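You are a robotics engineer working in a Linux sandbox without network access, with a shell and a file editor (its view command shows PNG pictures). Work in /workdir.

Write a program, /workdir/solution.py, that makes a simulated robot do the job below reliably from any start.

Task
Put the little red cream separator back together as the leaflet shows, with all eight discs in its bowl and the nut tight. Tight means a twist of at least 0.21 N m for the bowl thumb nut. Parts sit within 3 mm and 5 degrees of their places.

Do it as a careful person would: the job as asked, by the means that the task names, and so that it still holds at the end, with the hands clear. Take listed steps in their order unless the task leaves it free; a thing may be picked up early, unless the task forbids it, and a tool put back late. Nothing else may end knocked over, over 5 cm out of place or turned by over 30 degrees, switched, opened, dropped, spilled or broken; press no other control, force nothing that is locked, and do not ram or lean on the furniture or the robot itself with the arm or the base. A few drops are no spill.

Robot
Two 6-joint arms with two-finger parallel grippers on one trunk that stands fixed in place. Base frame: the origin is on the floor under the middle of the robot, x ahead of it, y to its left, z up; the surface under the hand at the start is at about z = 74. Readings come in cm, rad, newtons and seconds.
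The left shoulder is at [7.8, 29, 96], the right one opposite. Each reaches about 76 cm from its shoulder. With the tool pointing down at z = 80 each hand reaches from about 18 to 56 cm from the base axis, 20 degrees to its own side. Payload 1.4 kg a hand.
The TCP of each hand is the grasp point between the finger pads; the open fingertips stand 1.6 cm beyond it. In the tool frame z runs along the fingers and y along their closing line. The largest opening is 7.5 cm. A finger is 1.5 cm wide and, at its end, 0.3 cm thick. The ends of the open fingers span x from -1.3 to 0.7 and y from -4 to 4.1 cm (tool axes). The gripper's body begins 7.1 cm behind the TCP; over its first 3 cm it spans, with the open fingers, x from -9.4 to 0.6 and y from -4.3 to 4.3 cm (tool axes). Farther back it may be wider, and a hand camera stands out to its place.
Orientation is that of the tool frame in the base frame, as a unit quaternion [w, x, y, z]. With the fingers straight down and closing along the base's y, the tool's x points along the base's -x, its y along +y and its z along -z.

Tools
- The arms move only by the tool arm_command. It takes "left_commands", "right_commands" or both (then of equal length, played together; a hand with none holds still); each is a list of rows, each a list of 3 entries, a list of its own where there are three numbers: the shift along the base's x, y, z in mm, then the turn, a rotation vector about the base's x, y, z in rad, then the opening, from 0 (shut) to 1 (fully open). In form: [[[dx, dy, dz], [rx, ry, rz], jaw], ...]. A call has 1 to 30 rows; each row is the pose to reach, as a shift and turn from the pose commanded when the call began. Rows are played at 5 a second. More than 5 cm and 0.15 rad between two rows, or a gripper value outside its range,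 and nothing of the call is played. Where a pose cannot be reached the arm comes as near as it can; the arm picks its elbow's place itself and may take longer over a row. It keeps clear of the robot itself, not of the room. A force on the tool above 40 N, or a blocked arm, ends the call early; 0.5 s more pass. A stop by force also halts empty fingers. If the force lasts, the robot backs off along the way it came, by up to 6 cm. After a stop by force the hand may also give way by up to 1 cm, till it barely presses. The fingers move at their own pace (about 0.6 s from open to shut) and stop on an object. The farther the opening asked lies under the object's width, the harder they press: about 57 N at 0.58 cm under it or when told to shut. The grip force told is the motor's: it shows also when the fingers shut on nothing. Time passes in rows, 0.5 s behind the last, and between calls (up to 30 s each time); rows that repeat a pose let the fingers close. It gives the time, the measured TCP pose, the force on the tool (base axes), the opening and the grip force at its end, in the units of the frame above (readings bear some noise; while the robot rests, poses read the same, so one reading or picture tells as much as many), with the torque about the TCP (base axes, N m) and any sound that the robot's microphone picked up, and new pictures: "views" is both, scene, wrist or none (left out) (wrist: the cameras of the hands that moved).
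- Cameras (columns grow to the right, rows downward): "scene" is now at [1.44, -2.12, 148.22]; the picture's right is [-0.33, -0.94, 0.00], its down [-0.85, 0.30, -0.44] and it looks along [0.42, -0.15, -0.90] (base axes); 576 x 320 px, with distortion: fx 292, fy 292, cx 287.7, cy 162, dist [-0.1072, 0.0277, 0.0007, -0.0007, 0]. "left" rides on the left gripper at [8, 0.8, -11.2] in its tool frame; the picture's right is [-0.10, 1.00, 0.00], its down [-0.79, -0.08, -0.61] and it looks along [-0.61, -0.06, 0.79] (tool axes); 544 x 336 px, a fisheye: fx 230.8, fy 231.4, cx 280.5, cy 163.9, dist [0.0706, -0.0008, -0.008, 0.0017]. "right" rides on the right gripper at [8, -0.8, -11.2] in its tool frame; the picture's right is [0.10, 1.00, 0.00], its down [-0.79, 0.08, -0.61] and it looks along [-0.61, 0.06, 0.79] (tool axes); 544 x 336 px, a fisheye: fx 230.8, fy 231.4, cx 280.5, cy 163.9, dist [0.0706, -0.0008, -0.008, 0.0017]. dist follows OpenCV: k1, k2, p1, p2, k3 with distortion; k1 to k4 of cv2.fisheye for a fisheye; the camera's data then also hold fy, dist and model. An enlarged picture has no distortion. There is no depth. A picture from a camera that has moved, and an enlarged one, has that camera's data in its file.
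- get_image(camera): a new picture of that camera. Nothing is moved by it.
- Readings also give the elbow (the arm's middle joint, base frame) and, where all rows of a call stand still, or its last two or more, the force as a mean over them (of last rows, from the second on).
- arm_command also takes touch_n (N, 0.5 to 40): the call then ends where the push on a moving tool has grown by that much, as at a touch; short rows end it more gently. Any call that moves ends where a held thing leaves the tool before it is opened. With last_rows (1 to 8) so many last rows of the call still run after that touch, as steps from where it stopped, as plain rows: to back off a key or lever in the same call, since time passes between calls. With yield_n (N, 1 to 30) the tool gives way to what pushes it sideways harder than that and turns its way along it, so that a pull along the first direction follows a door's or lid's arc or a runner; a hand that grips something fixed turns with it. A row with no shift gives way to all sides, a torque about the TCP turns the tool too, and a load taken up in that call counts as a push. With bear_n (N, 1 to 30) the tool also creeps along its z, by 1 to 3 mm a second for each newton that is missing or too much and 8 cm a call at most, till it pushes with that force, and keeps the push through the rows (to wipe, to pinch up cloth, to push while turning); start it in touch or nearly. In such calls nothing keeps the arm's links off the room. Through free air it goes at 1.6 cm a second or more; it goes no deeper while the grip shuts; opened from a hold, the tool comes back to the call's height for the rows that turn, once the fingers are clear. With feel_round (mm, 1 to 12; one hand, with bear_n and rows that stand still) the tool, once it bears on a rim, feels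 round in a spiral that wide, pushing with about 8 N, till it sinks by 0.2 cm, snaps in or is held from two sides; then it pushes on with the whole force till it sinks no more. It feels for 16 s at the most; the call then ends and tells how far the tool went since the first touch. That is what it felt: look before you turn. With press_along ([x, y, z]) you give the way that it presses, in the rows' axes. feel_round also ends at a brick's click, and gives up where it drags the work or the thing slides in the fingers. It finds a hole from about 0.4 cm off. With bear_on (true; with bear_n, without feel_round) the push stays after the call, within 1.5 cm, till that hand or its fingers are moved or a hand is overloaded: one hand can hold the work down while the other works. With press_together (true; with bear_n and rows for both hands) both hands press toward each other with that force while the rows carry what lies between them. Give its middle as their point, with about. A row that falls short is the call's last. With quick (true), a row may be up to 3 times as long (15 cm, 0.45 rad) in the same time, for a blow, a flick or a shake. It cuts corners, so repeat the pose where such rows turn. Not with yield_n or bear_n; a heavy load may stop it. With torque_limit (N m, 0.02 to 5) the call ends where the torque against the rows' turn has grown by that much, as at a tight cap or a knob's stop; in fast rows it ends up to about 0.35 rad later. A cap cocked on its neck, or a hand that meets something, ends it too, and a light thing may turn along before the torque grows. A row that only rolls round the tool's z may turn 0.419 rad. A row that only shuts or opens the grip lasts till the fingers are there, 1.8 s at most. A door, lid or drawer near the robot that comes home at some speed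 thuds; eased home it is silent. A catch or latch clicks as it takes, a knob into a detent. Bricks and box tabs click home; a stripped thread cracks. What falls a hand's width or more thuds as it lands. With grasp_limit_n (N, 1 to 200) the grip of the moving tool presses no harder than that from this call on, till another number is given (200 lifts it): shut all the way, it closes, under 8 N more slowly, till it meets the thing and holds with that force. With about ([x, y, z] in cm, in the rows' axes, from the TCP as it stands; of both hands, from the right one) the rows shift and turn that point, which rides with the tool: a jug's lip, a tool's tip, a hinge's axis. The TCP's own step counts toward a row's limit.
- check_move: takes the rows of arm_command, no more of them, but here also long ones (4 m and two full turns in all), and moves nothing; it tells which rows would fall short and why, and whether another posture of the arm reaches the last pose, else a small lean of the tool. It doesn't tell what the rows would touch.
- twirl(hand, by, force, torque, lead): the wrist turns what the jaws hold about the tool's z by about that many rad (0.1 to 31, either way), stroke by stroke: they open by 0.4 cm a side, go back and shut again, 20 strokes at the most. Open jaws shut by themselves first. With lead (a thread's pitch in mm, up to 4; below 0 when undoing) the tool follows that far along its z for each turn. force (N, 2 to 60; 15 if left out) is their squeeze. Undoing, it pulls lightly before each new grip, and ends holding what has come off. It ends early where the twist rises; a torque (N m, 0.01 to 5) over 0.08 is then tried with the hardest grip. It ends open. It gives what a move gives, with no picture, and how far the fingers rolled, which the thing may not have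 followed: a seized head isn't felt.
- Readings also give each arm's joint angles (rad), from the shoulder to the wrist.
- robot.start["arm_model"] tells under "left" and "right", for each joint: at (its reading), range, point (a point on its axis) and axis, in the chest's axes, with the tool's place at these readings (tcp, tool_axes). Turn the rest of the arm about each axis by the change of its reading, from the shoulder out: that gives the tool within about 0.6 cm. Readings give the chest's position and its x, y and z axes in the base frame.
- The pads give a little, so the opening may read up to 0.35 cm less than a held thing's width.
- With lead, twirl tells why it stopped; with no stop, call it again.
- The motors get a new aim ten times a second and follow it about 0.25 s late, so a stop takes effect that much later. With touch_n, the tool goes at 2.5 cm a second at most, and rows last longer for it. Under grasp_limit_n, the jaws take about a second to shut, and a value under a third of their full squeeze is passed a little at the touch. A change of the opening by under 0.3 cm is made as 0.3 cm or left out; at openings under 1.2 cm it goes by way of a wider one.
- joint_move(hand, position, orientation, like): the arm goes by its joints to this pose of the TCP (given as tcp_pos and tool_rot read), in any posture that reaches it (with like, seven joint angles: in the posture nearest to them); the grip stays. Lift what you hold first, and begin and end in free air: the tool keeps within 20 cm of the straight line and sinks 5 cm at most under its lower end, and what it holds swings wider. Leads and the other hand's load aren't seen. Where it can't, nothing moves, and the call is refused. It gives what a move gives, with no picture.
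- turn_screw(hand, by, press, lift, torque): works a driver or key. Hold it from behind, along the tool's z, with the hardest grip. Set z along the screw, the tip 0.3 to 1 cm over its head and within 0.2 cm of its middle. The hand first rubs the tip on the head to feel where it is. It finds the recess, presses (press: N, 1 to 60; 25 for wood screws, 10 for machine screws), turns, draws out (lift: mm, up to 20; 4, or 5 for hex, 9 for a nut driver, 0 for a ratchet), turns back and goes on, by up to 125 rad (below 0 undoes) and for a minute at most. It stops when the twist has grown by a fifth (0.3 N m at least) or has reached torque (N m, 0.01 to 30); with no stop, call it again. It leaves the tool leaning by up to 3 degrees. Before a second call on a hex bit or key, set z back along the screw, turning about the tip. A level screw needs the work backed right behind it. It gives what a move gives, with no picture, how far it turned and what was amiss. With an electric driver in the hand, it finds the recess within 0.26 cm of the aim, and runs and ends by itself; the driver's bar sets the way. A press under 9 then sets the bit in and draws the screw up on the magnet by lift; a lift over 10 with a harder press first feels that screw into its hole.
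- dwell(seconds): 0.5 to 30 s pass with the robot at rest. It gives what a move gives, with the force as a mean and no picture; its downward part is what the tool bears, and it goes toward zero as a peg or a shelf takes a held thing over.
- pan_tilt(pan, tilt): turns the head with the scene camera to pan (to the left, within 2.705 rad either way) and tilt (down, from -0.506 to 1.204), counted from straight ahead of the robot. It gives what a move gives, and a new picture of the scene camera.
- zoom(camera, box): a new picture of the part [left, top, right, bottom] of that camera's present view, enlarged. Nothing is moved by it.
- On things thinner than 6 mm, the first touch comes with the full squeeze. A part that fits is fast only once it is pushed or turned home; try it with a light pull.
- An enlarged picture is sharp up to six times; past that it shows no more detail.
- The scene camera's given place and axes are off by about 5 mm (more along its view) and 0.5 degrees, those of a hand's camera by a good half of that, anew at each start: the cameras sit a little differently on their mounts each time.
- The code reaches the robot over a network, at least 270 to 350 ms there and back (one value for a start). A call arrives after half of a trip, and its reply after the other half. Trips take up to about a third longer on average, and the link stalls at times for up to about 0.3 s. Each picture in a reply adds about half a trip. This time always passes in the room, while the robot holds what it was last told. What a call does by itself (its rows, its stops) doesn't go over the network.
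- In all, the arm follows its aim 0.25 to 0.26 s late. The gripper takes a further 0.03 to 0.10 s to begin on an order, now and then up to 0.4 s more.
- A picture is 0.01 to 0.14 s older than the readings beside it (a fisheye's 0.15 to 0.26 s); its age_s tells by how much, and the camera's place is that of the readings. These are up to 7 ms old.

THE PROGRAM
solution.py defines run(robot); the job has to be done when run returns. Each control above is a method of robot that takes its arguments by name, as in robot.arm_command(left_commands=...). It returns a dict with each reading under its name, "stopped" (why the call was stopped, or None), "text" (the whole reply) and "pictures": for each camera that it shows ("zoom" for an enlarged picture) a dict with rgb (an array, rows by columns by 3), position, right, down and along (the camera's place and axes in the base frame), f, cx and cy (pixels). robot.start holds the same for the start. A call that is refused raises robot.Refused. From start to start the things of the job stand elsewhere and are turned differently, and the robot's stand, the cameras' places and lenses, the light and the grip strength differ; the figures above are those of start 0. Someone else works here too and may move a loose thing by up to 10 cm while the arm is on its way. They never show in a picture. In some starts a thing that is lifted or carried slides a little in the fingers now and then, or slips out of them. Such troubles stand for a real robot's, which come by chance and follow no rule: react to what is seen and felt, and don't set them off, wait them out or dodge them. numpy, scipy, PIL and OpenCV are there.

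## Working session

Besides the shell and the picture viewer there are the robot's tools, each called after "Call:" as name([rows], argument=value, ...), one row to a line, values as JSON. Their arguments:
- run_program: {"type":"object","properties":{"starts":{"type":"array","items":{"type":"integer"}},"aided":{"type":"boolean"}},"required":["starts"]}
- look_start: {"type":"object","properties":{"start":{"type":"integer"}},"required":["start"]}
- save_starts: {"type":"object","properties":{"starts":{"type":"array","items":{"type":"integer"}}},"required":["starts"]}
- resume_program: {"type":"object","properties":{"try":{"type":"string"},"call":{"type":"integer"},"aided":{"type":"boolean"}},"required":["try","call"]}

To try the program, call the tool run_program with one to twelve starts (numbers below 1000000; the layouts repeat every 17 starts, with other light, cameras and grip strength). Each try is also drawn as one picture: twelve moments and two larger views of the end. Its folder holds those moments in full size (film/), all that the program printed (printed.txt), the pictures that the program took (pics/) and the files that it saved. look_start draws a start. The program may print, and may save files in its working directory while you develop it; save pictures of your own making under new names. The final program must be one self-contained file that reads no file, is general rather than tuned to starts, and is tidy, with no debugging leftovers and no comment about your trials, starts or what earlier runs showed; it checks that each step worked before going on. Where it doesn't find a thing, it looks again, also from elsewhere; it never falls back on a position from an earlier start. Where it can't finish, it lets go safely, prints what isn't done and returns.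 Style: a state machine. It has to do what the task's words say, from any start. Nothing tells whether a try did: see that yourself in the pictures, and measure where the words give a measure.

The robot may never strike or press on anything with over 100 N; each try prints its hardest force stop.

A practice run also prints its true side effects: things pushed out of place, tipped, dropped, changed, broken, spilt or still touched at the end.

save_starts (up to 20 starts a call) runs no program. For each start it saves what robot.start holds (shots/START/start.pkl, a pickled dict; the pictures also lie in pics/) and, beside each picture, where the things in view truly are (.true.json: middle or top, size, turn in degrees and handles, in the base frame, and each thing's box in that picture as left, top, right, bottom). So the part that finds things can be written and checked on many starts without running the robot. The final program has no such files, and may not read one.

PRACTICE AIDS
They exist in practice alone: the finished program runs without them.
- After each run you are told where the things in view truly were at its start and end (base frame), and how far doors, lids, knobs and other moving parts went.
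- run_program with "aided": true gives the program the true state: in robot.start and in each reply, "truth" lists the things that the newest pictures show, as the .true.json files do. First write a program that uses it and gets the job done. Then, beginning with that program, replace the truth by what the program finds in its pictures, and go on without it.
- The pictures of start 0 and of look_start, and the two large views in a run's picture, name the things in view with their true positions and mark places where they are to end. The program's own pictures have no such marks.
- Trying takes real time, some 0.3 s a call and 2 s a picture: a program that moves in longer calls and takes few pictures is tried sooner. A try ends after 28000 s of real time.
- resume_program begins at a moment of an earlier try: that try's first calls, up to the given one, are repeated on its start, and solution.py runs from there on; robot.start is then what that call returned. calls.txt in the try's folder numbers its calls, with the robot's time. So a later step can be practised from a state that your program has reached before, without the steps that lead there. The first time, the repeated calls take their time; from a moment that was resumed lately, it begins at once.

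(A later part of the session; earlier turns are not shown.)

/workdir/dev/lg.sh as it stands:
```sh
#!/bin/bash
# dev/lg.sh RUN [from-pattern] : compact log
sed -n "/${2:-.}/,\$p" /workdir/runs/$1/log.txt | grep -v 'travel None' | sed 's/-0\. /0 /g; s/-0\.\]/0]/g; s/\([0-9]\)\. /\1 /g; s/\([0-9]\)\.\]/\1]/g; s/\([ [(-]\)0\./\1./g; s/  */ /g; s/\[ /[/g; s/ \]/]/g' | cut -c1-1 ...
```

Call:
run_program(starts=[69,84,82,79,36,81,72,77,74,71,76,34], aided=true)

```text
start 69: the program ran to its end; ended at 812 s after 327 calls; force stops 0; side effects: none; picture: runs/033_start69/film.png
truly, at the start (base frame, cm): separator stand middle [49.7, -0.8, 79.4], turned -89.0 degrees; bowl base middle [57.9, 12.4, 80.0], turned -89.0 degrees; bowl ring middle [58.3, 20.9, 76.1], turned -89.0 degrees; cone disc middle [35.4, 12.5, 76.7], turned -89.0 degrees; cone disc middle [35.3, 20.5, 76.7], turned -89.0 degrees; cone disc middle [35.1, 28.5, 76.7], turned -89.0 degrees; cone disc middle [35.0, 36.5, 76.7], turned -89.0 degrees; cone disc middle [42.9, 12.6, 76.7], turned -89.0 degrees; cone disc middle [42.8, 20.6, 76.7], turned -89.0 degrees; cone disc middle [42.6, 28.6, 76.7], turned -89.0 degrees; cone disc middle [42.5, 36.6, 76.7], turned -89.0 degrees; dividing disc middle [50.5, 20.8, 77.2], turned -89.0 degrees; bowl hood middle [58.5, 33.4, 77.9], turned -79.0 degrees; skim milk spout middle [37.5, -19.0, 77.5], turned -89.0 degrees; cream spout middle [49.5, -18.8, 77.0], turned -89.0 degrees; float chamber middle [34.0, -43.7, 77.0], turned 33.0 degrees
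truly, at the end (base frame, cm): separator stand middle [49.7, -0.8, 79.4], turned -89.0 degrees; bowl base middle [49.7, -0.8, 86.2], turned -108.0 degrees; bowl ring middle [49.6, -0.8, 83.9], turned -51.0 degrees; cone disc middle [35.4, 12.5, 76.7], turned -89.0 degrees; cone disc middle [35.3, 20.5, 76.7], turned -89.0 degrees; cone disc middle [35.1, 28.5, 76.7], turned -89.0 degrees; cone disc middle [35.0, 36.5, 76.7], turned -89.0 degrees; cone disc middle [42.9, 12.6, 76.7], turned -89.0 degrees; cone disc middle [42.8, 20.6, 76.7], turned -89.0 degrees; cone disc middle [42.6, 28.6, 76.7], turned -89.0 degrees; cone disc middle [42.5, 36.6, 76.7], turned -89.0 degrees; dividing disc middle [50.5, 20.8, 77.2], turned -89.0 degrees; bowl hood middle [58.5, 33.4, 77.9], turned -79.0 degrees; skim milk spout middle [48.1, 1.8, 85.8], turned 123.0 degrees; cream spout middle [48.2, -3.2, 89.8], turned -122.0 degrees; float chamber middle [49.9, -0.5, 93.3], turned 107.0 degrees
done | step 19 setbacks 13 real 2161 s

start 84: the program ran to its end; ended at 355 s after 137 calls; force stops 0; side effects: skimmer bowl is still touched; picture: runs/033_start84/film.png
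truly, at the start (base frame, cm): separator stand middle [51.0, -5.0, 79.4], turned -90.0 degrees; bowl base middle [55.2, 7.8, 79.8], turned -126.0 degrees; bowl ring middle [60.0, 16.5, 76.1], turned -90.0 degrees; cone disc middle [37.0, 8.5, 76.7], turned -90.0 degrees; cone disc middle [37.0, 16.5, 76.7], turned -90.0 degrees; cone disc middle [37.0, 24.5, 76.7], turned -90.0 degrees; cone disc middle [37.0, 32.5, 76.7], turned -90.0 degrees; cone disc middle [44.5, 8.5, 76.7], turned -90.0 degrees; cone disc middle [44.5, 16.5, 76.7], turned -90.0 degrees; cone disc middle [44.5, 24.5, 76.7], turned -90.0 degrees; cone disc middle [44.5, 32.5, 76.7], turned -90.0 degrees; dividing disc middle [52.2, 16.5, 77.2], turned -90.0 degrees; bowl hood middle [65.9, 28.6, 77.8], turned -150.0 degrees; skim milk spout middle [38.5, -23.1, 77.5], turned -90.0 degrees; cream spout middle [50.5, -23.1, 77.0], turned -90.0 degrees; float chamber middle [36.2, -42.8, 77.0], turned -25.0 degrees
truly, at the end (base frame, cm): separator stand middle [51.0, -5.0, 79.4], turned -90.0 degrees; bowl base middle [11.8, -55.9, 103.2], turned 108.0 degrees; bowl ring middle [57.3, 16.8, 75.8], turned -98.0 degrees; cone disc middle [37.0, 8.5, 76.7], turned -90.0 degrees; cone disc middle [37.0, 16.5, 76.7], turned -90.0 degrees; cone disc middle [37.0, 24.5, 76.7], turned -90.0 degrees; cone disc middle [37.0, 32.5, 76.7], turned -90.0 degrees; cone disc middle [44.5, 8.5, 76.7], turned -90.0 degrees; cone disc middle [44.5, 16.5, 76.7], turned -90.0 degrees; cone disc middle [44.5, 24.5, 76.7], turned -90.0 degrees; cone disc middle [44.5, 32.5, 76.7], turned -90.0 degrees; dividing disc middle [52.2, 16.5, 77.2], turned -90.0 degrees; bowl hood middle [65.9, 28.6, 77.8], turned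 -150.0 degrees; skim milk spout middle [38.5, -23.1, 77.5], turned -90.0 degrees; cream spout middle [50.5, -23.1, 77.0], turned -90.0 degrees; float chamber middle [36.2, -42.8, 77.0], turned -25.0 degrees
Stopped: the bowl ring can't be gripped.  Not done: bowl ring, cone disc, cone disc, cone disc, cone disc, cone disc, cone disc, cone disc, cone disc, dividing disc, bowl hood, thumb nut, skim milk spout, cream spout, float chamber, float, tank, plug
FAILURE the bowl ring can't be gripped | step 1 setbacks 12 real 665 s

start 82: the program ran to its end; ended at 522 s after 227 calls; force stops 0; side effects: none; picture: runs/033_start82/film.png
truly, at the start (base frame, cm): separator stand middle [51.0, -15.0, 79.4], turned -90.0 degrees; bowl base middle [52.7, -1.4, 79.8], turned 90.0 degrees; bowl ring middle [60.0, 6.5, 76.1], turned -90.0 degrees; cone disc middle [37.0, -1.5, 76.7], turned -90.0 degrees; cone disc middle [37.0, 6.5, 76.7], turned -90.0 degrees; cone disc middle [37.0, 14.5, 76.7], turned -90.0 degrees; cone disc middle [37.0, 22.5, 76.7], turned -90.0 degrees; cone disc middle [44.5, -1.5, 76.7], turned -90.0 degrees; cone disc middle [44.5, 6.5, 76.7], turned -90.0 degrees; cone disc middle [44.5, 14.5, 76.7], turned -90.0 degrees; cone disc middle [44.5, 22.5, 76.7], turned -90.0 degrees; dividing disc middle [52.2, 6.5, 77.2], turned -90.0 degrees; bowl hood middle [56.2, 14.6, 77.9], turned 85.0 degrees; skim milk spout middle [38.5, -33.1, 77.5], turned -90.0 degrees; cream spout middle [50.5, -33.1, 77.0], turned -90.0 degrees; float chamber middle [38.4, -57.7, 77.0], turned 91.0 degrees
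truly, at the end (base frame, cm): separator stand middle [51.0, -15.0, 79.4], turned -90.0 degrees; bowl base middle [51.0, -15.0, 86.2], turned 74.0 degrees; bowl ring middle [51.0, -15.0, 83.9], turned -63.0 degrees; cone disc middle [37.0, -1.5, 76.7], turned -90.0 degrees; cone disc middle [37.0, 6.5, 76.7], turned -90.0 degrees; cone disc middle [37.0, 14.5, 76.7], turned -90.0 degrees; cone disc middle [37.0, 22.5, 76.7], turned -90.0 degrees; cone disc middle [44.5, -1.5, 76.7], turned -90.0 degrees; cone disc middle [44.5, 6.5, 76.7], turned -90.0 degrees; cone disc middle [44.5, 14.5, 76.7], turned -90.0 degrees; cone disc middle [44.5, 22.5, 76.7], turned -90.0 degrees; dividing disc middle [52.2, 6.5, 77.2], turned -90.0 degrees; bowl hood middle [56.2, 14.6, 77.9], turned 85.0 degrees; skim milk spout middle [49.4, -12.3, 85.8], turned 121.0 degrees; cream spout middle [49.5, -17.5, 89.8], turned -120.0 degrees; float chamber middle [50.9, -14.8, 93.3], turned 154.0 degrees
done | step 19 setbacks 4 real 1253 s

start 79: the program ran to its end; ended at 485 s after 200 calls; force stops 0; side effects: none; picture: runs/033_start79/film.png
truly, at the start (base frame, cm): separator stand middle [50.1, -0.6, 79.4], turned -90.0 degrees; bowl base middle [58.5, 12.4, 80.0], turned -90.0 degrees; bowl ring middle [59.0, 20.9, 76.1], turned -90.0 degrees; cone disc middle [36.0, 12.8, 76.7], turned -90.0 degrees; cone disc middle [36.0, 20.8, 76.7], turned -90.0 degrees; cone disc middle [35.9, 28.8, 76.7], turned -90.0 degrees; cone disc middle [35.9, 36.8, 76.7], turned -90.0 degrees; cone disc middle [43.5, 12.9, 76.7], turned -90.0 degrees; cone disc middle [43.5, 20.9, 76.7], turned -90.0 degrees; cone disc middle [43.4, 28.9, 76.7], turned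 -90.0 degrees; cone disc middle [43.4, 36.9, 76.7], turned -90.0 degrees; dividing disc middle [51.2, 20.9, 77.2], turned -90.0 degrees; bowl hood middle [63.1, 34.1, 77.9], turned 81.0 degrees; skim milk spout middle [37.7, -18.7, 77.5], turned -90.0 degrees; cream spout middle [49.7, -18.7, 77.0], turned -90.0 degrees; float chamber middle [34.2, -41.1, 77.0], turned 168.0 degrees
truly, at the end (base frame, cm): separator stand middle [50.1, -0.6, 79.4], turned -90.0 degrees; bowl base middle [50.1, -0.6, 86.2], turned -109.0 degrees; bowl ring middle [50.1, -0.5, 83.9], turned -51.0 degrees; cone disc middle [36.0, 12.8, 76.7], turned -90.0 degrees; cone disc middle [36.0, 20.8, 76.7], turned -90.0 degrees; cone disc middle [35.9, 28.8, 76.7], turned -90.0 degrees; cone disc middle [35.9, 36.8, 76.7], turned -90.0 degrees; cone disc middle [43.5, 12.9, 76.7], turned -90.0 degrees; cone disc middle [43.5, 20.9, 76.7], turned -90.0 degrees; cone disc middle [43.4, 28.9, 76.7], turned -90.0 degrees; cone disc middle [43.4, 36.9, 76.7], turned -90.0 degrees; dividing disc middle [51.2, 20.9, 77.2], turned -90.0 degrees; bowl hood middle [63.1, 34.1, 77.9], turned 81.0 degrees; skim milk spout middle [48.6, 2.1, 85.8], turned 122.0 degrees; cream spout middle [48.7, -3.1, 89.8], turned -120.0 degrees; float chamber middle [50.2, -0.4, 93.3], turned -128.0 degrees
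done | step 19 setbacks 4 real 1174 s

start 36: the program ran to its end; ended at 255 s after 108 calls; force stops 0; side effects: none; picture: runs/033_start36/film.png
truly, at the start (base frame, cm): separator stand middle [44.9, -10.5, 79.4], turned -90.0 degrees; bowl base middle [53.5, 2.5, 80.0], turned -90.0 degrees; bowl ring middle [54.0, 11.0, 76.1], turned -90.0 degrees; cone disc middle [31.0, 3.1, 76.7], turned -90.0 degrees; cone disc middle [31.0, 11.1, 76.7], turned -90.0 degrees; cone disc middle [31.1, 19.1, 76.7], turned -90.0 degrees; cone disc middle [31.1, 27.1, 76.7], turned -90.0 degrees; cone disc middle [38.5, 3.0, 76.7], turned -90.0 degrees; cone disc middle [38.5, 11.0, 76.7], turned -90.0 degrees; cone disc middle [38.6, 19.0, 76.7], turned -90.0 degrees; cone disc middle [38.6, 27.0, 76.7], turned -90.0 degrees; dividing disc middle [46.2, 11.0, 77.2], turned -90.0 degrees; bowl hood middle [60.1, 21.4, 77.7], turned -163.0 degrees; skim milk spout middle [32.3, -28.5, 77.5], turned -90.0 degrees; cream spout middle [44.3, -28.6, 77.0], turned -90.0 degrees; float chamber middle [30.0, -49.8, 77.0], turned -36.0 degrees
truly, at the end (base frame, cm): separator stand middle [44.9, -10.5, 79.4], turned -90.0 degrees; bowl base middle [45.0, -10.5, 86.2], turned -110.0 degrees; bowl ring middle [45.0, -10.5, 83.9], turned -46.0 degrees; cone disc middle [31.0, 3.1, 76.7], turned -90.0 degrees; cone disc middle [31.0, 11.1, 76.7], turned -90.0 degrees; cone disc middle [31.1, 19.1, 76.7], turned -90.0 degrees; cone disc middle [38.5, 3.0, 76.7], turned -90.0 degrees; cone disc middle [38.5, 11.0, 76.7], turned -90.0 degrees; cone disc middle [38.6, 19.0, 76.7], turned -90.0 degrees; cone disc middle [38.6, 27.0, 76.7], turned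 -90.0 degrees; dividing disc middle [46.2, 11.0, 77.2], turned -90.0 degrees; bowl hood middle [60.1, 21.4, 77.7], turned -163.0 degrees; skim milk spout middle [32.3, -28.5, 77.5], turned -90.0 degrees; cream spout middle [44.3, -28.6, 77.0], turned -90.0 degrees; float chamber middle [30.0, -49.8, 77.0], turned -36.0 degrees; float middle [54.9, -23.6, 76.1], turned -90.0 degrees
done | step 19 setbacks 3 real 551 s

start 81: the program ran to its end; ended at 461 s after 216 calls; force stops 0; side effects: none; picture: runs/033_start81/film.png
truly, at the start (base frame, cm): separator stand middle [45.4, -5.1, 79.4], turned -90.0 degrees; bowl base middle [54.0, 7.8, 80.0], turned -90.0 degrees; bowl ring middle [54.6, 16.3, 76.1], turned -90.0 degrees; cone disc middle [31.5, 8.5, 76.7], turned -90.0 degrees; cone disc middle [31.6, 16.5, 76.7], turned -90.0 degrees; cone disc middle [31.7, 24.5, 76.7], turned -90.0 degrees; cone disc middle [31.7, 32.5, 76.7], turned -90.0 degrees; cone disc middle [39.0, 8.4, 76.7], turned -90.0 degrees; cone disc middle [39.1, 16.4, 76.7], turned -90.0 degrees; cone disc middle [39.2, 24.4, 76.7], turned -90.0 degrees; cone disc middle [39.2, 32.4, 76.7], turned -90.0 degrees; dividing disc middle [46.8, 16.4, 77.2], turned -90.0 degrees; bowl hood middle [59.1, 31.5, 77.9], turned 123.0 degrees; skim milk spout middle [32.8, -23.1, 77.5], turned -90.0 degrees; cream spout middle [44.8, -23.2, 77.0], turned -90.0 degrees; float chamber middle [31.6, -45.1, 77.0], turned 180.0 degrees
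truly, at the end (base frame, cm): separator stand middle [45.5, -5.1, 79.4], turned -90.0 degrees; bowl base middle [45.5, -5.2, 86.2], turned -109.0 degrees; bowl ring middle [45.5, -5.2, 83.9], turned -37.0 degrees; cone disc middle [31.5, 8.5, 76.7], turned -90.0 degrees; cone disc middle [31.6, 16.5, 76.7], turned -90.0 degrees; cone disc middle [31.7, 24.5, 76.7], turned -90.0 degrees; cone disc middle [39.0, 8.4, 76.7], turned -90.0 degrees; cone disc middle [39.1, 16.4, 76.7], turned -90.0 degrees; cone disc middle [39.2, 24.4, 76.7], turned -90.0 degrees; cone disc middle [39.2, 32.4, 76.7], turned -90.0 degrees; dividing disc middle [46.8, 16.4, 77.2], turned -90.0 degrees; bowl hood middle [59.1, 31.5, 77.9], turned 123.0 degrees; skim milk spout middle [44.0, -2.6, 85.8], turned 121.0 degrees; cream spout middle [44.1, -7.9, 89.8], turned -119.0 degrees; float chamber middle [45.7, -5.2, 93.3], turned -109.0 degrees; float middle [55.3, -18.2, 76.1], turned -90.0 degrees
done | step 19 setbacks 7 real 1250 s

start 72: the program ran to its end; ended at 483 s after 223 calls; force stops 0; side effects: none; picture: runs/033_start72/film.png
truly, at the start (base frame, cm): separator stand middle [46.0, -10.0, 79.4], turned -90.0 degrees; bowl base middle [54.5, 3.0, 80.0], turned -90.0 degrees; bowl ring middle [55.0, 11.5, 76.1], turned -90.0 degrees; cone disc middle [32.0, 3.5, 76.7], turned -90.0 degrees; cone disc middle [32.0, 11.5, 76.7], turned -90.0 degrees; cone disc middle [32.0, 19.5, 76.7], turned -90.0 degrees; cone disc middle [32.0, 27.5, 76.7], turned -90.0 degrees; cone disc middle [39.5, 3.5, 76.7], turned -90.0 degrees; cone disc middle [39.5, 11.5, 76.7], turned -90.0 degrees; cone disc middle [39.5, 19.5, 76.7], turned -90.0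 degrees; cone disc middle [39.5, 27.5, 76.7], turned -90.0 degrees; dividing disc middle [47.2, 11.5, 77.2], turned -90.0 degrees; bowl hood middle [50.8, 30.3, 77.9], turned -15.0 degrees; skim milk spout middle [33.5, -28.1, 77.5], turned -90.0 degrees; cream spout middle [45.5, -28.1, 77.0], turned -90.0 degrees; float chamber middle [31.8, -47.6, 77.0], turned -5.0 degrees
truly, at the end (base frame, cm): separator stand middle [46.0, -10.0, 79.4], turned -90.0 degrees; bowl base middle [46.1, -10.0, 86.2], turned -108.0 degrees; bowl ring middle [46.1, -10.0, 83.9], turned -49.0 degrees; cone disc middle [32.0, 3.5, 76.7], turned -90.0 degrees; cone disc middle [32.0, 11.5, 76.7], turned -90.0 degrees; cone disc middle [32.0, 19.5, 76.7], turned -90.0 degrees; cone disc middle [32.0, 27.5, 76.7], turned -90.0 degrees; cone disc middle [39.5, 3.5, 76.7], turned -90.0 degrees; cone disc middle [39.5, 11.5, 76.7], turned -90.0 degrees; cone disc middle [39.5, 19.5, 76.7], turned -90.0 degrees; cone disc middle [39.5, 27.5, 76.7], turned -90.0 degrees; dividing disc middle [47.2, 11.5, 77.2], turned -90.0 degrees; bowl hood middle [50.8, 30.3, 77.9], turned -15.0 degrees; skim milk spout middle [44.5, -7.4, 85.8], turned 121.0 degrees; cream spout middle [44.7, -12.7, 89.8], turned -120.0 degrees; float chamber middle [46.2, -10.1, 93.3], turned 48.0 degrees
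done | step 19 setbacks 5 real 1206 s

start 77: the program ran to its end; ended at 243 s after 112 calls; force stops 0; side effects: none; picture: runs/033_start77/film.png
truly, at the start (base frame, cm): separator stand middle [41.0, -20.0, 79.4], turned -90.0 degrees; bowl base middle [49.5, -7.0, 80.0], turned -90.0 degrees; bowl ring middle [50.0, 1.5, 76.1], turned -90.0 degrees; cone disc middle [27.0, -6.5, 76.7], turned -90.0 degrees; cone disc middle [27.0, 1.5, 76.7], turned -90.0 degrees; cone disc middle [27.0, 9.5, 76.7], turned -90.0 degrees; cone disc middle [27.0, 17.5, 76.7], turned -90.0 degrees; cone disc middle [34.5, -6.5, 76.7], turned -90.0 degrees; cone disc middle [34.5, 1.5, 76.7], turned -90.0 degrees; cone disc middle [34.5, 9.5, 76.7], turned -90.0 degrees; cone disc middle [34.5, 17.5, 76.7], turned -90.0 degrees; dividing disc middle [42.2, 1.5, 77.2], turned -90.0 degrees; bowl hood middle [49.8, 15.4, 77.9], turned 11.0 degrees; skim milk spout middle [28.5, -38.1, 77.5], turned -90.0 degrees; cream spout middle [40.5, -38.1, 77.0], turned -90.0 degrees; float chamber middle [28.1, -66.4, 76.8], turned -1.0 degrees
truly, at the end (base frame, cm): separator stand middle [41.0, -20.0, 79.4], turned -90.0 degrees; bowl base middle [41.0, -20.0, 86.2], turned -99.0 degrees; bowl ring middle [41.0, -20.1, 83.9], turned -159.0 degrees; cone disc middle [27.0, -6.5, 76.7], turned -90.0 degrees; cone disc middle [27.0, 1.5, 76.7], turned -90.0 degrees; cone disc middle [27.0, 9.5, 76.7], turned -90.0 degrees; cone disc middle [34.5, -6.5, 76.7], turned -90.0 degrees; cone disc middle [34.5, 1.5, 76.7], turned -90.0 degrees; cone disc middle [34.5, 9.5, 76.7], turned -90.0 degrees; cone disc middle [34.5, 17.5, 76.7], turned -90.0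 degrees; dividing disc middle [42.2, 1.5, 77.2], turned -90.0 degrees; bowl hood middle [49.8, 15.4, 77.9], turned 11.0 degrees; skim milk spout middle [28.5, -38.1, 77.5], turned -90.0 degrees; cream spout middle [40.5, -38.1, 77.0], turned -90.0 degrees; float chamber middle [28.1, -66.4, 76.8], turned -1.0 degrees; float middle [51.0, -33.0, 76.1], turned -90.0 degrees
done | step 19 setbacks 3 real 479 s

start 74: the program ran to its end; ended at 209 s after 99 calls; force stops 0; side effects: none; picture: runs/033_start74/film.png
truly, at the start (base frame, cm): separator stand middle [46.0, -20.0, 79.4], turned -90.0 degrees; bowl base middle [50.6, -7.4, 79.8], turned 144.0 degrees; bowl ring middle [55.0, 1.5, 76.1], turned -90.0 degrees; cone disc middle [32.0, -6.5, 76.7], turned -90.0 degrees; cone disc middle [32.0, 1.5, 76.7], turned -90.0 degrees; cone disc middle [32.0, 9.5, 76.7], turned -90.0 degrees; cone disc middle [32.0, 17.5, 76.7], turned -90.0 degrees; cone disc middle [39.5, -6.5, 76.7], turned -90.0 degrees; cone disc middle [39.5, 1.5, 76.7], turned -90.0 degrees; cone disc middle [39.5, 9.5, 76.7], turned -90.0 degrees; cone disc middle [39.5, 17.5, 76.7], turned -90.0 degrees; dividing disc middle [47.2, 1.5, 77.2], turned -90.0 degrees; bowl hood middle [49.9, 10.5, 77.9], turned -113.0 degrees; skim milk spout middle [33.5, -38.1, 77.5], turned -90.0 degrees; cream spout middle [45.5, -38.1, 77.0], turned -90.0 degrees; float chamber middle [32.3, -63.4, 77.0], turned -116.0 degrees
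truly, at the end (base frame, cm): separator stand middle [46.0, -20.0, 79.4], turned -90.0 degrees; bowl base middle [46.1, -20.0, 86.2], turned 122.0 degrees; bowl ring middle [46.1, -20.0, 83.9], turned -159.0 degrees; cone disc middle [32.0, -6.5, 76.7], turned -90.0 degrees; cone disc middle [32.0, 1.5, 76.7], turned -90.0 degrees; cone disc middle [32.0, 9.5, 76.7], turned -90.0 degrees; cone disc middle [32.0, 17.5, 76.7], turned -90.0 degrees; cone disc middle [39.5, -6.5, 76.7], turned -90.0 degrees; cone disc middle [39.5, 1.5, 76.7], turned -90.0 degrees; cone disc middle [39.5, 9.5, 76.7], turned -90.0 degrees; cone disc middle [39.5, 17.5, 76.7], turned -90.0 degrees; dividing disc middle [47.2, 1.5, 77.2], turned -90.0 degrees; bowl hood middle [49.9, 10.5, 77.9], turned -113.0 degrees; skim milk spout middle [33.5, -38.1, 77.5], turned -90.0 degrees; cream spout middle [45.5, -38.1, 77.0], turned -90.0 degrees; float chamber middle [32.3, -63.4, 77.0], turned -116.0 degrees
done | step 19 setbacks 3 real 423 s

start 71: the program ran to its end; ended at 393 s after 138 calls; force stops 0; side effects: none; picture: runs/033_start71/film.png
truly, at the start (base frame, cm): separator stand middle [40.0, -17.5, 79.4], turned -89.0 degrees; bowl base middle [48.3, -4.4, 80.0], turned -89.0 degrees; bowl ring middle [48.7, 4.1, 76.1], turned -89.0 degrees; cone disc middle [25.8, -4.2, 76.7], turned -89.0 degrees; cone disc middle [25.7, 3.8, 76.7], turned -89.0 degrees; cone disc middle [25.6, 11.8, 76.7], turned -89.0 degrees; cone disc middle [25.5, 19.8, 76.7], turned -89.0 degrees; cone disc middle [33.3, -4.1, 76.7], turned -89.0 degrees; cone disc middle [33.2, 3.9, 76.7], turned -89.0 degrees; cone disc middle [33.1, 11.9, 76.7], turned -89.0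 degrees; cone disc middle [33.0, 19.9, 76.7], turned -89.0 degrees; dividing disc middle [40.9, 4.0, 77.2], turned -89.0 degrees; bowl hood middle [54.4, 20.7, 77.8], turned -180.0 degrees; skim milk spout middle [27.7, -35.7, 77.5], turned -89.0 degrees; cream spout middle [39.7, -35.5, 77.0], turned -89.0 degrees; float chamber middle [27.5, -56.8, 77.0], turned -104.0 degrees
truly, at the end (base frame, cm): separator stand middle [40.0, -17.5, 79.4], turned -89.0 degrees; bowl base middle [40.0, -17.5, 86.2], turned -97.0 degrees; bowl ring middle [40.0, -17.5, 83.9], turned -157.0 degrees; cone disc middle [25.8, -4.2, 76.7], turned -89.0 degrees; cone disc middle [25.7, 3.8, 76.7], turned -89.0 degrees; cone disc middle [25.6, 11.8, 76.7], turned -89.0 degrees; cone disc middle [25.5, 19.8, 76.7], turned -89.0 degrees; cone disc middle [33.3, -4.1, 76.7], turned -89.0 degrees; cone disc middle [33.2, 3.9, 76.7], turned -89.0 degrees; cone disc middle [33.1, 11.9, 76.7], turned -89.0 degrees; cone disc middle [33.0, 19.9, 76.7], turned -89.0 degrees; dividing disc middle [40.9, 4.0, 77.2], turned -89.0 degrees; bowl hood middle [54.4, 20.7, 77.8], turned -180.0 degrees; skim milk spout middle [27.7, -35.7, 77.5], turned -89.0 degrees; cream spout middle [39.7, -35.5, 77.0], turned -89.0 degrees; float chamber middle [27.5, -56.8, 77.0], turned -104.0 degrees
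done | step 19 setbacks 2 real 835 s

start 76: the program ran to its end; ended at 191 s after 94 calls; force stops 0; side effects: none; picture: runs/033_start76/film.png
truly, at the start (base frame, cm): separator stand middle [40.3, -14.6, 79.4], turned -88.0 degrees; bowl base middle [42.8, -0.6, 79.8], turned 91.0 degrees; bowl ring middle [48.7, 7.1, 76.1], turned -88.0 degrees; cone disc middle [25.9, -1.6, 76.7], turned -88.0 degrees; cone disc middle [25.7, 6.4, 76.7], turned -88.0 degrees; cone disc middle [25.4, 14.4, 76.7], turned -88.0 degrees; cone disc middle [25.2, 22.4, 76.7], turned -88.0 degrees; cone disc middle [33.4, -1.3, 76.7], turned -88.0 degrees; cone disc middle [33.2, 6.6, 76.7], turned -88.0 degrees; cone disc middle [32.9, 14.6, 76.7], turned -88.0 degrees; cone disc middle [32.7, 22.6, 76.7], turned -88.0 degrees; dividing disc middle [40.9, 6.9, 77.2], turned -88.0 degrees; bowl hood middle [51.3, 16.2, 77.9], turned 178.0 degrees; skim milk spout middle [28.4, -33.1, 77.5], turned -88.0 degrees; cream spout middle [40.4, -32.7, 77.0], turned -88.0 degrees; float chamber middle [29.1, -56.7, 77.0], turned 81.0 degrees
truly, at the end (base frame, cm): separator stand middle [40.3, -14.6, 79.4], turned -88.0 degrees; bowl base middle [40.3, -14.7, 86.2], turned 72.0 degrees; bowl ring middle [40.3, -14.7, 83.9], turned -154.0 degrees; cone disc middle [25.9, -1.6, 76.7], turned -88.0 degrees; cone disc middle [25.7, 6.4, 76.7], turned -88.0 degrees; cone disc middle [33.4, -1.3, 76.7], turned -88.0 degrees; cone disc middle [33.2, 6.6, 76.7], turned -88.0 degrees; cone disc middle [32.9, 14.6, 76.7], turned -88.0 degrees; cone disc middle [32.7, 22.6, 76.7], turned -88.0 degrees; dividing disc middle [40.9, 6.9, 77.2], turned -88.0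 degrees; bowl hood middle [51.3, 16.2, 77.9], turned 178.0 degrees; skim milk spout middle [28.4, -33.1, 77.5], turned -88.0 degrees; cream spout middle [40.4, -32.7, 77.0], turned -88.0 degrees; float chamber middle [29.1, -56.7, 77.0], turned 81.0 degrees; float middle [50.7, -27.3, 76.1], turned -88.0 degrees; milk tank middle [46.8, -57.6, 79.2], turned -3.0 degrees
done | step 19 setbacks 3 real 369 s

start 34: the program ran to its end; ended at 189 s after 94 calls; force stops 0; side effects: none; picture: runs/033_start34/film.png
truly, at the start (base frame, cm): separator stand middle [41.0, -10.0, 79.4], turned -90.0 degrees; bowl base middle [49.5, 3.0, 80.0], turned -90.0 degrees; bowl ring middle [50.0, 11.5, 76.1], turned -90.0 degrees; cone disc middle [27.0, 3.5, 76.7], turned -90.0 degrees; cone disc middle [27.0, 11.5, 76.7], turned -90.0 degrees; cone disc middle [27.0, 19.5, 76.7], turned -90.0 degrees; cone disc middle [27.0, 27.5, 76.7], turned -90.0 degrees; cone disc middle [34.5, 3.5, 76.7], turned -90.0 degrees; cone disc middle [34.5, 11.5, 76.7], turned -90.0 degrees; cone disc middle [34.5, 19.5, 76.7], turned -90.0 degrees; cone disc middle [34.5, 27.5, 76.7], turned -90.0 degrees; dividing disc middle [42.2, 11.5, 77.2], turned -90.0 degrees; bowl hood middle [48.5, 29.8, 77.9], turned -52.0 degrees; skim milk spout middle [28.5, -28.0, 77.5], turned -90.0 degrees; cream spout middle [40.5, -28.0, 77.0], turned -90.0 degrees; float chamber middle [25.1, -46.7, 77.0], turned -132.0 degrees
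truly, at the end (base frame, cm): separator stand middle [41.0, -10.0, 79.4], turned -90.0 degrees; bowl base middle [41.0, -10.0, 86.2], turned -113.0 degrees; bowl ring middle [40.9, -10.0, 83.9], turned -53.0 degrees; cone disc middle [27.0, 3.5, 76.7], turned -90.0 degrees; cone disc middle [27.0, 11.5, 76.7], turned -90.0 degrees; cone disc middle [27.0, 19.5, 76.7], turned -90.0 degrees; cone disc middle [27.0, 27.5, 76.7], turned -90.0 degrees; cone disc middle [34.5, 3.5, 76.7], turned -90.0 degrees; cone disc middle [34.5, 11.5, 76.7], turned -90.0 degrees; cone disc middle [34.5, 19.5, 76.7], turned -90.0 degrees; cone disc middle [34.5, 27.5, 76.7], turned -90.0 degrees; dividing disc middle [42.2, 11.5, 77.2], turned -90.0 degrees; bowl hood middle [48.5, 29.8, 77.9], turned -52.0 degrees; skim milk spout middle [28.5, -28.0, 77.5], turned -90.0 degrees; cream spout middle [40.5, -28.0, 77.0], turned -90.0 degrees; float chamber middle [25.1, -46.7, 77.0], turned -132.0 degrees
done | step 19 setbacks 2 real 406 s
```

```bash
cd /workdir; for s in 69 84 82 79 36 81 72 77 74 71 76 34; do echo "--- $s"; dev/lg.sh 033_start$s 'step 1 ' | sed '/step [0-9]* skim/,$d' | grep 'TEST\|verify\|nudge \|closed 6\|setback\|BLOCK' | awk '/verify/{v=$0;next}{if(v)print v;v="";print}END{if(v)print v}' | grep -v 'does not sit' | sed 's/ T\[.*//; s/^ \[\([0-9]*\) [0-9]*s\]/\1/' | cut -c1-90 | head -16; done
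```

```text
--- 69
TEST ring offset .24 az 0
61 verify .61 0 [.18 -.11 .39] [1 2.1 0]
61 nudge right 35.00 [-.87 .49 0]
72 closed 6.01 [-.03 -.03 -.13] [-.1 .1 .1] F[2 2 1] g56
75 verify .67 0 [-.07 -.02 .05] [-.3 .4 0]
--- 84
39 setback keeps slipping out of the fingers
54 setback keeps slipping out of the fingers
55 setback keeps slipping out of the fingers
60 verify .48 1 [-.56 .53 .7] [-.2 -.3 0]
74 setback can't be gripped
79 verify .45 3 [-.52 -.38 .49] [.1 -.5 0]
85 setback keeps slipping out of the fingers
99 setback keeps slipping out of the fingers
100 setback keeps slipping out of the fingers
105 verify .43 0 [.07 .12 -.08] [-1.9 1.9 0]
105 nudge left 35.00 [.77 .64 0]
112 closed 6.06 [-.13 .04 -.12] [0 .2 -.1] F[1 -2 2] g55
126 verify .43 1 [-.43 .59 .54] [-.1 -.1 0]
133 setback can't be gripped
--- 82
TEST ring offset .25 az 180
68 verify .68 0 [-.23 -.06 .23] [.2 -4.3 0]
68 nudge right 35.00 [-.98 .17 0]
76 closed 6.00 [-.05 -.02 .26] [0 -.1 -.1] F[-2 0 0] g53
79 verify .69 0 [.03 -.02 .05] [.1 .1 0]
--- 79
TEST ring offset .26 az 180
50 verify .77 0 [-.04 .02 .14] [-1.3 -2.1 0]
50 nudge right 35.00 [-.65 .76 -.01]
63 closed 6.04 [-.08 .02 -.1] [-.2 .1 .1] F[0 1 2] g52
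66 verify .73 0 [-.06 .05 .05] [0 0 0]
--- 36
TEST ring offset .33 az 0
52 verify .61 0 [.16 -.13 .38] [1.7 1.9 0]
52 nudge right 35.00 [-.65 .76 0]
65 closed 6.03 [.09 .16 -.11] [.2 0 0] F[0 1 -1] g55
68 verify .68 0 [-.01 -.01 .07] [.2 .3 0]
TEST ring offset .28 az 180
86 verify .75 0 [-.17 -.06 .18] [2.3 -4.2 0]
86 nudge left 35.00 [.94 .35 0]
92 closed 6.07 [-.04 .03 -.11] [.1 0 -.2] F[-2 2 0] g55
95 verify .68 0 [.02 .06 .05] [.1 .4 0]
101 closed 6.03 F[-3 2 0] g15
101 setback can't be gripped
104 verify .70 0 [.04 .05 .03] [.1 .1 0]
--- 81
TEST ring offset .26 az 217
53 verify .83 0 [-.26 -.1 .25] [1.2 -4.4 0]
53 nudge left 35.00 [.99 .17 0]
59 closed 6.00 [.04 -.03 .06] [.1 .2 -.1] F[2 0 3] g54
62 verify .79 0 [.04 .04 .08] [.5 0 0]
--- 72
TEST ring offset .35 az 134
57 verify .71 0 [.05 .26 .17] [-4.9 -.3 0]
57 nudge right 35.00 [-.01 1 -.01]
68 closed 6.06 [-.08 -.02 -.08] [.2 -.3 0] F[-1 0 2] g50
71 verify .69 0 [.02 .02 .06] [.1 .1 0]
--- 77
TEST ring offset .24 az 97
52 verify .77 0 [-.11 .19 .21] [-2.9 -2.9 0]
52 nudge right 35.00 [-.65 .76 0]
58 closed 6.05 [-.04 -.01 -.11] [.4 .1 .3] F[1 0 1] g47
61 verify .69 0 [.05 -.04 .05] [-.3 .1 0]
TEST ring offset .30 az 180
79 verify .74 0 [-.23 -.14 .18] [2.1 -4.7 0]
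79 nudge left 40.00 [.94 .35 .01]
97 verify .73 0 [-.04 -.01 .07] [.2 .2 0]
105 closed 6.02 F[0 0 1] g16
105 setback can't be gripped
108 verify .75 0 [-.02 -.03 .03] [-.1 .1 0]
--- 74
TEST ring offset .31 az 149
49 verify .77 0 [-.28 .12 .17] [-1 -5 0]
49 nudge right 35.00 [-.94 .33 0]
55 closed 6.03 [-.1 -.08 -.17] [-.1 .3 -.2] F[-2 0 0] g54
58 verify .68 0 [.03 .02 .04] [-.2 .2 0]
TEST ring offset .35 az 180
77 verify .73 0 [-.19 -.12 .18] [1.8 -4.4 0]
77 nudge right 35.00 [.94 .35 .01]
84 closed 6.07 [.03 -.11 -.02] [-.3 .2 0] F[-2 -3 1] g55
87 verify .66 0 [.05 .02 .05] [0 .4 0]
92 closed 6.03 F[0 1 1] g14
92 setback can't be gripped
95 verify .71 0 [.08 .01 .03] [-.3 .2 0]
--- 71
TEST ring offset .32 az 0
75 verify .66 0 [.14 .12 .36] [-1.4 1.6 0]
75 nudge left 35.00 [.86 .52 0]
83 closed 6.08 [-.08 .01 -.31] [0 -.1 -.2] F[0 1 0] g51
86 verify .73 0 [-.06 -.03 .07] [.4 .1 0]
TEST ring offset .30 az 0
104 verify .77 0 [.05 .05 .07] [0 .2 0]
TEST ring offset .27 az 0
121 verify .80 0 [.13 .07 .23] [-1.4 3.1 0]
121 nudge left 35.00 [.98 .19 0]
131 closed 6.05 [.04 -.05 -.07] [-.1 -.1 -.2] F[-2 3 1] g51
134 verify .76 0 [.02 -.01 .08] [.4 .1 0]
--- 76
TEST ring offset .32 az 0
52 verify .54 0 [.15 .03 .36] [-.7 2.3 0]
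52 nudge left 35.00 [.98 .21 0]
65 closed 6.01 [.05 -.09 .03] [-.3 0 -.2] F[2 -2 1] g54
68 verify .67 0 [-.03 -.04 .04] [0 0 0]
76 closed 6.03 F[1 1 1] g15
76 setback can't be gripped
79 verify .67 0 [-.01 -.06 .02] [-.2 0 0]
87 closed 6.03 F[-2 2 0] g15
87 setback can't be gripped
90 verify .67 0 [-.02 -.05 .03] [-.2 0 0]
--- 34
TEST ring offset .34 az 114
55 verify .74 0 [.1 .14 .18] [-3.7 1.4 0]
55 nudge left 35.00 [.5 .87 0]
62 closed 6.04 [-.01 .08 -.33] [.5 .1 0] F[-4 4 0] g45
65 verify .60 0 [-.02 -.04 .01] [.3 .2 0]
TEST ring offset .26 az 180
82 verify .63 0 [-.03 .06 0] [-.5 -.4 0]
87 closed 6.04 F[-2 1 1] g15
87 setback can't be gripped
90 verify .67 0 [-.01 .03 0] [.2 .3 0]
```

```bash
cd /workdir; ls; ls dev dev/src; wc -l dev/src/*.py
```

```text
__pycache__
dev
pics
runs
shots
solution.py
start0
dev:
base.py
build.sh
core.py
dbg.py
draw.py
e1.py
e2.py
e3.py
e4.py
ed.py
fault.py
g1.py
g2.py
g3.py
g4.py
g5.py
g6.py
g7.py
g8.py
ins.py
lag.py
lay.py
lg.sh
mock.py
mont.py
out
plot.py
rec.py
refine.py
resume.sh
shapes0.py
show.py
src
src_v10
src_v6
src_v7
src_v8
src_v9
t1.py
t10.py
t11.py
t12.py
t13.py
t14.py
t15.py
t16.py
t17.py
t18.py
t19.py
t2.py
t20.py
t21.py
t22.py
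t23.py
t24.py
t25.py
t26.py
t27.py
t28.py
t3.py
t30.py
t31.py
t32.py
t33.py
t34.py
t35.py
t36.py
t37.py
t38.py
t39.py
t4.py
t40.py
t41.py
t42.py
t43.py
t44.py
t45.py
t46.py
t47.py
t48.py
t49.py
t5.py
t50.py
t51.py
t52.py
t53.py
t54.py
t55.py
t56.py
t57.py
t58.py
t59.py
t6.py
t60.py
t61.py
t62.py
t63.py
t64.py
t65.py
t7.py
t8.py
t9.py
tab.py
vis0.py
x1.py
x10.py
x11.py
x12.py
x13.py
x2.py
x3.py
x3p.py
x4.py
x5.py
x6.py
x7.py
x8.py
x9.py
zoomshow.py

dev/src:
a_geometry.py
b_vision.py
c_parts.py
d_arm.py
e_world.py
f_plan.py
g_job.py
   338 dev/src/a_geometry.py
   295 dev/src/b_vision.py
   220 dev/src/c_parts.py
   370 dev/src/d_arm.py
   294 dev/src/e_world.py
   320 dev/src/f_plan.py
   832 dev/src/g_job.py
  2669 total
```

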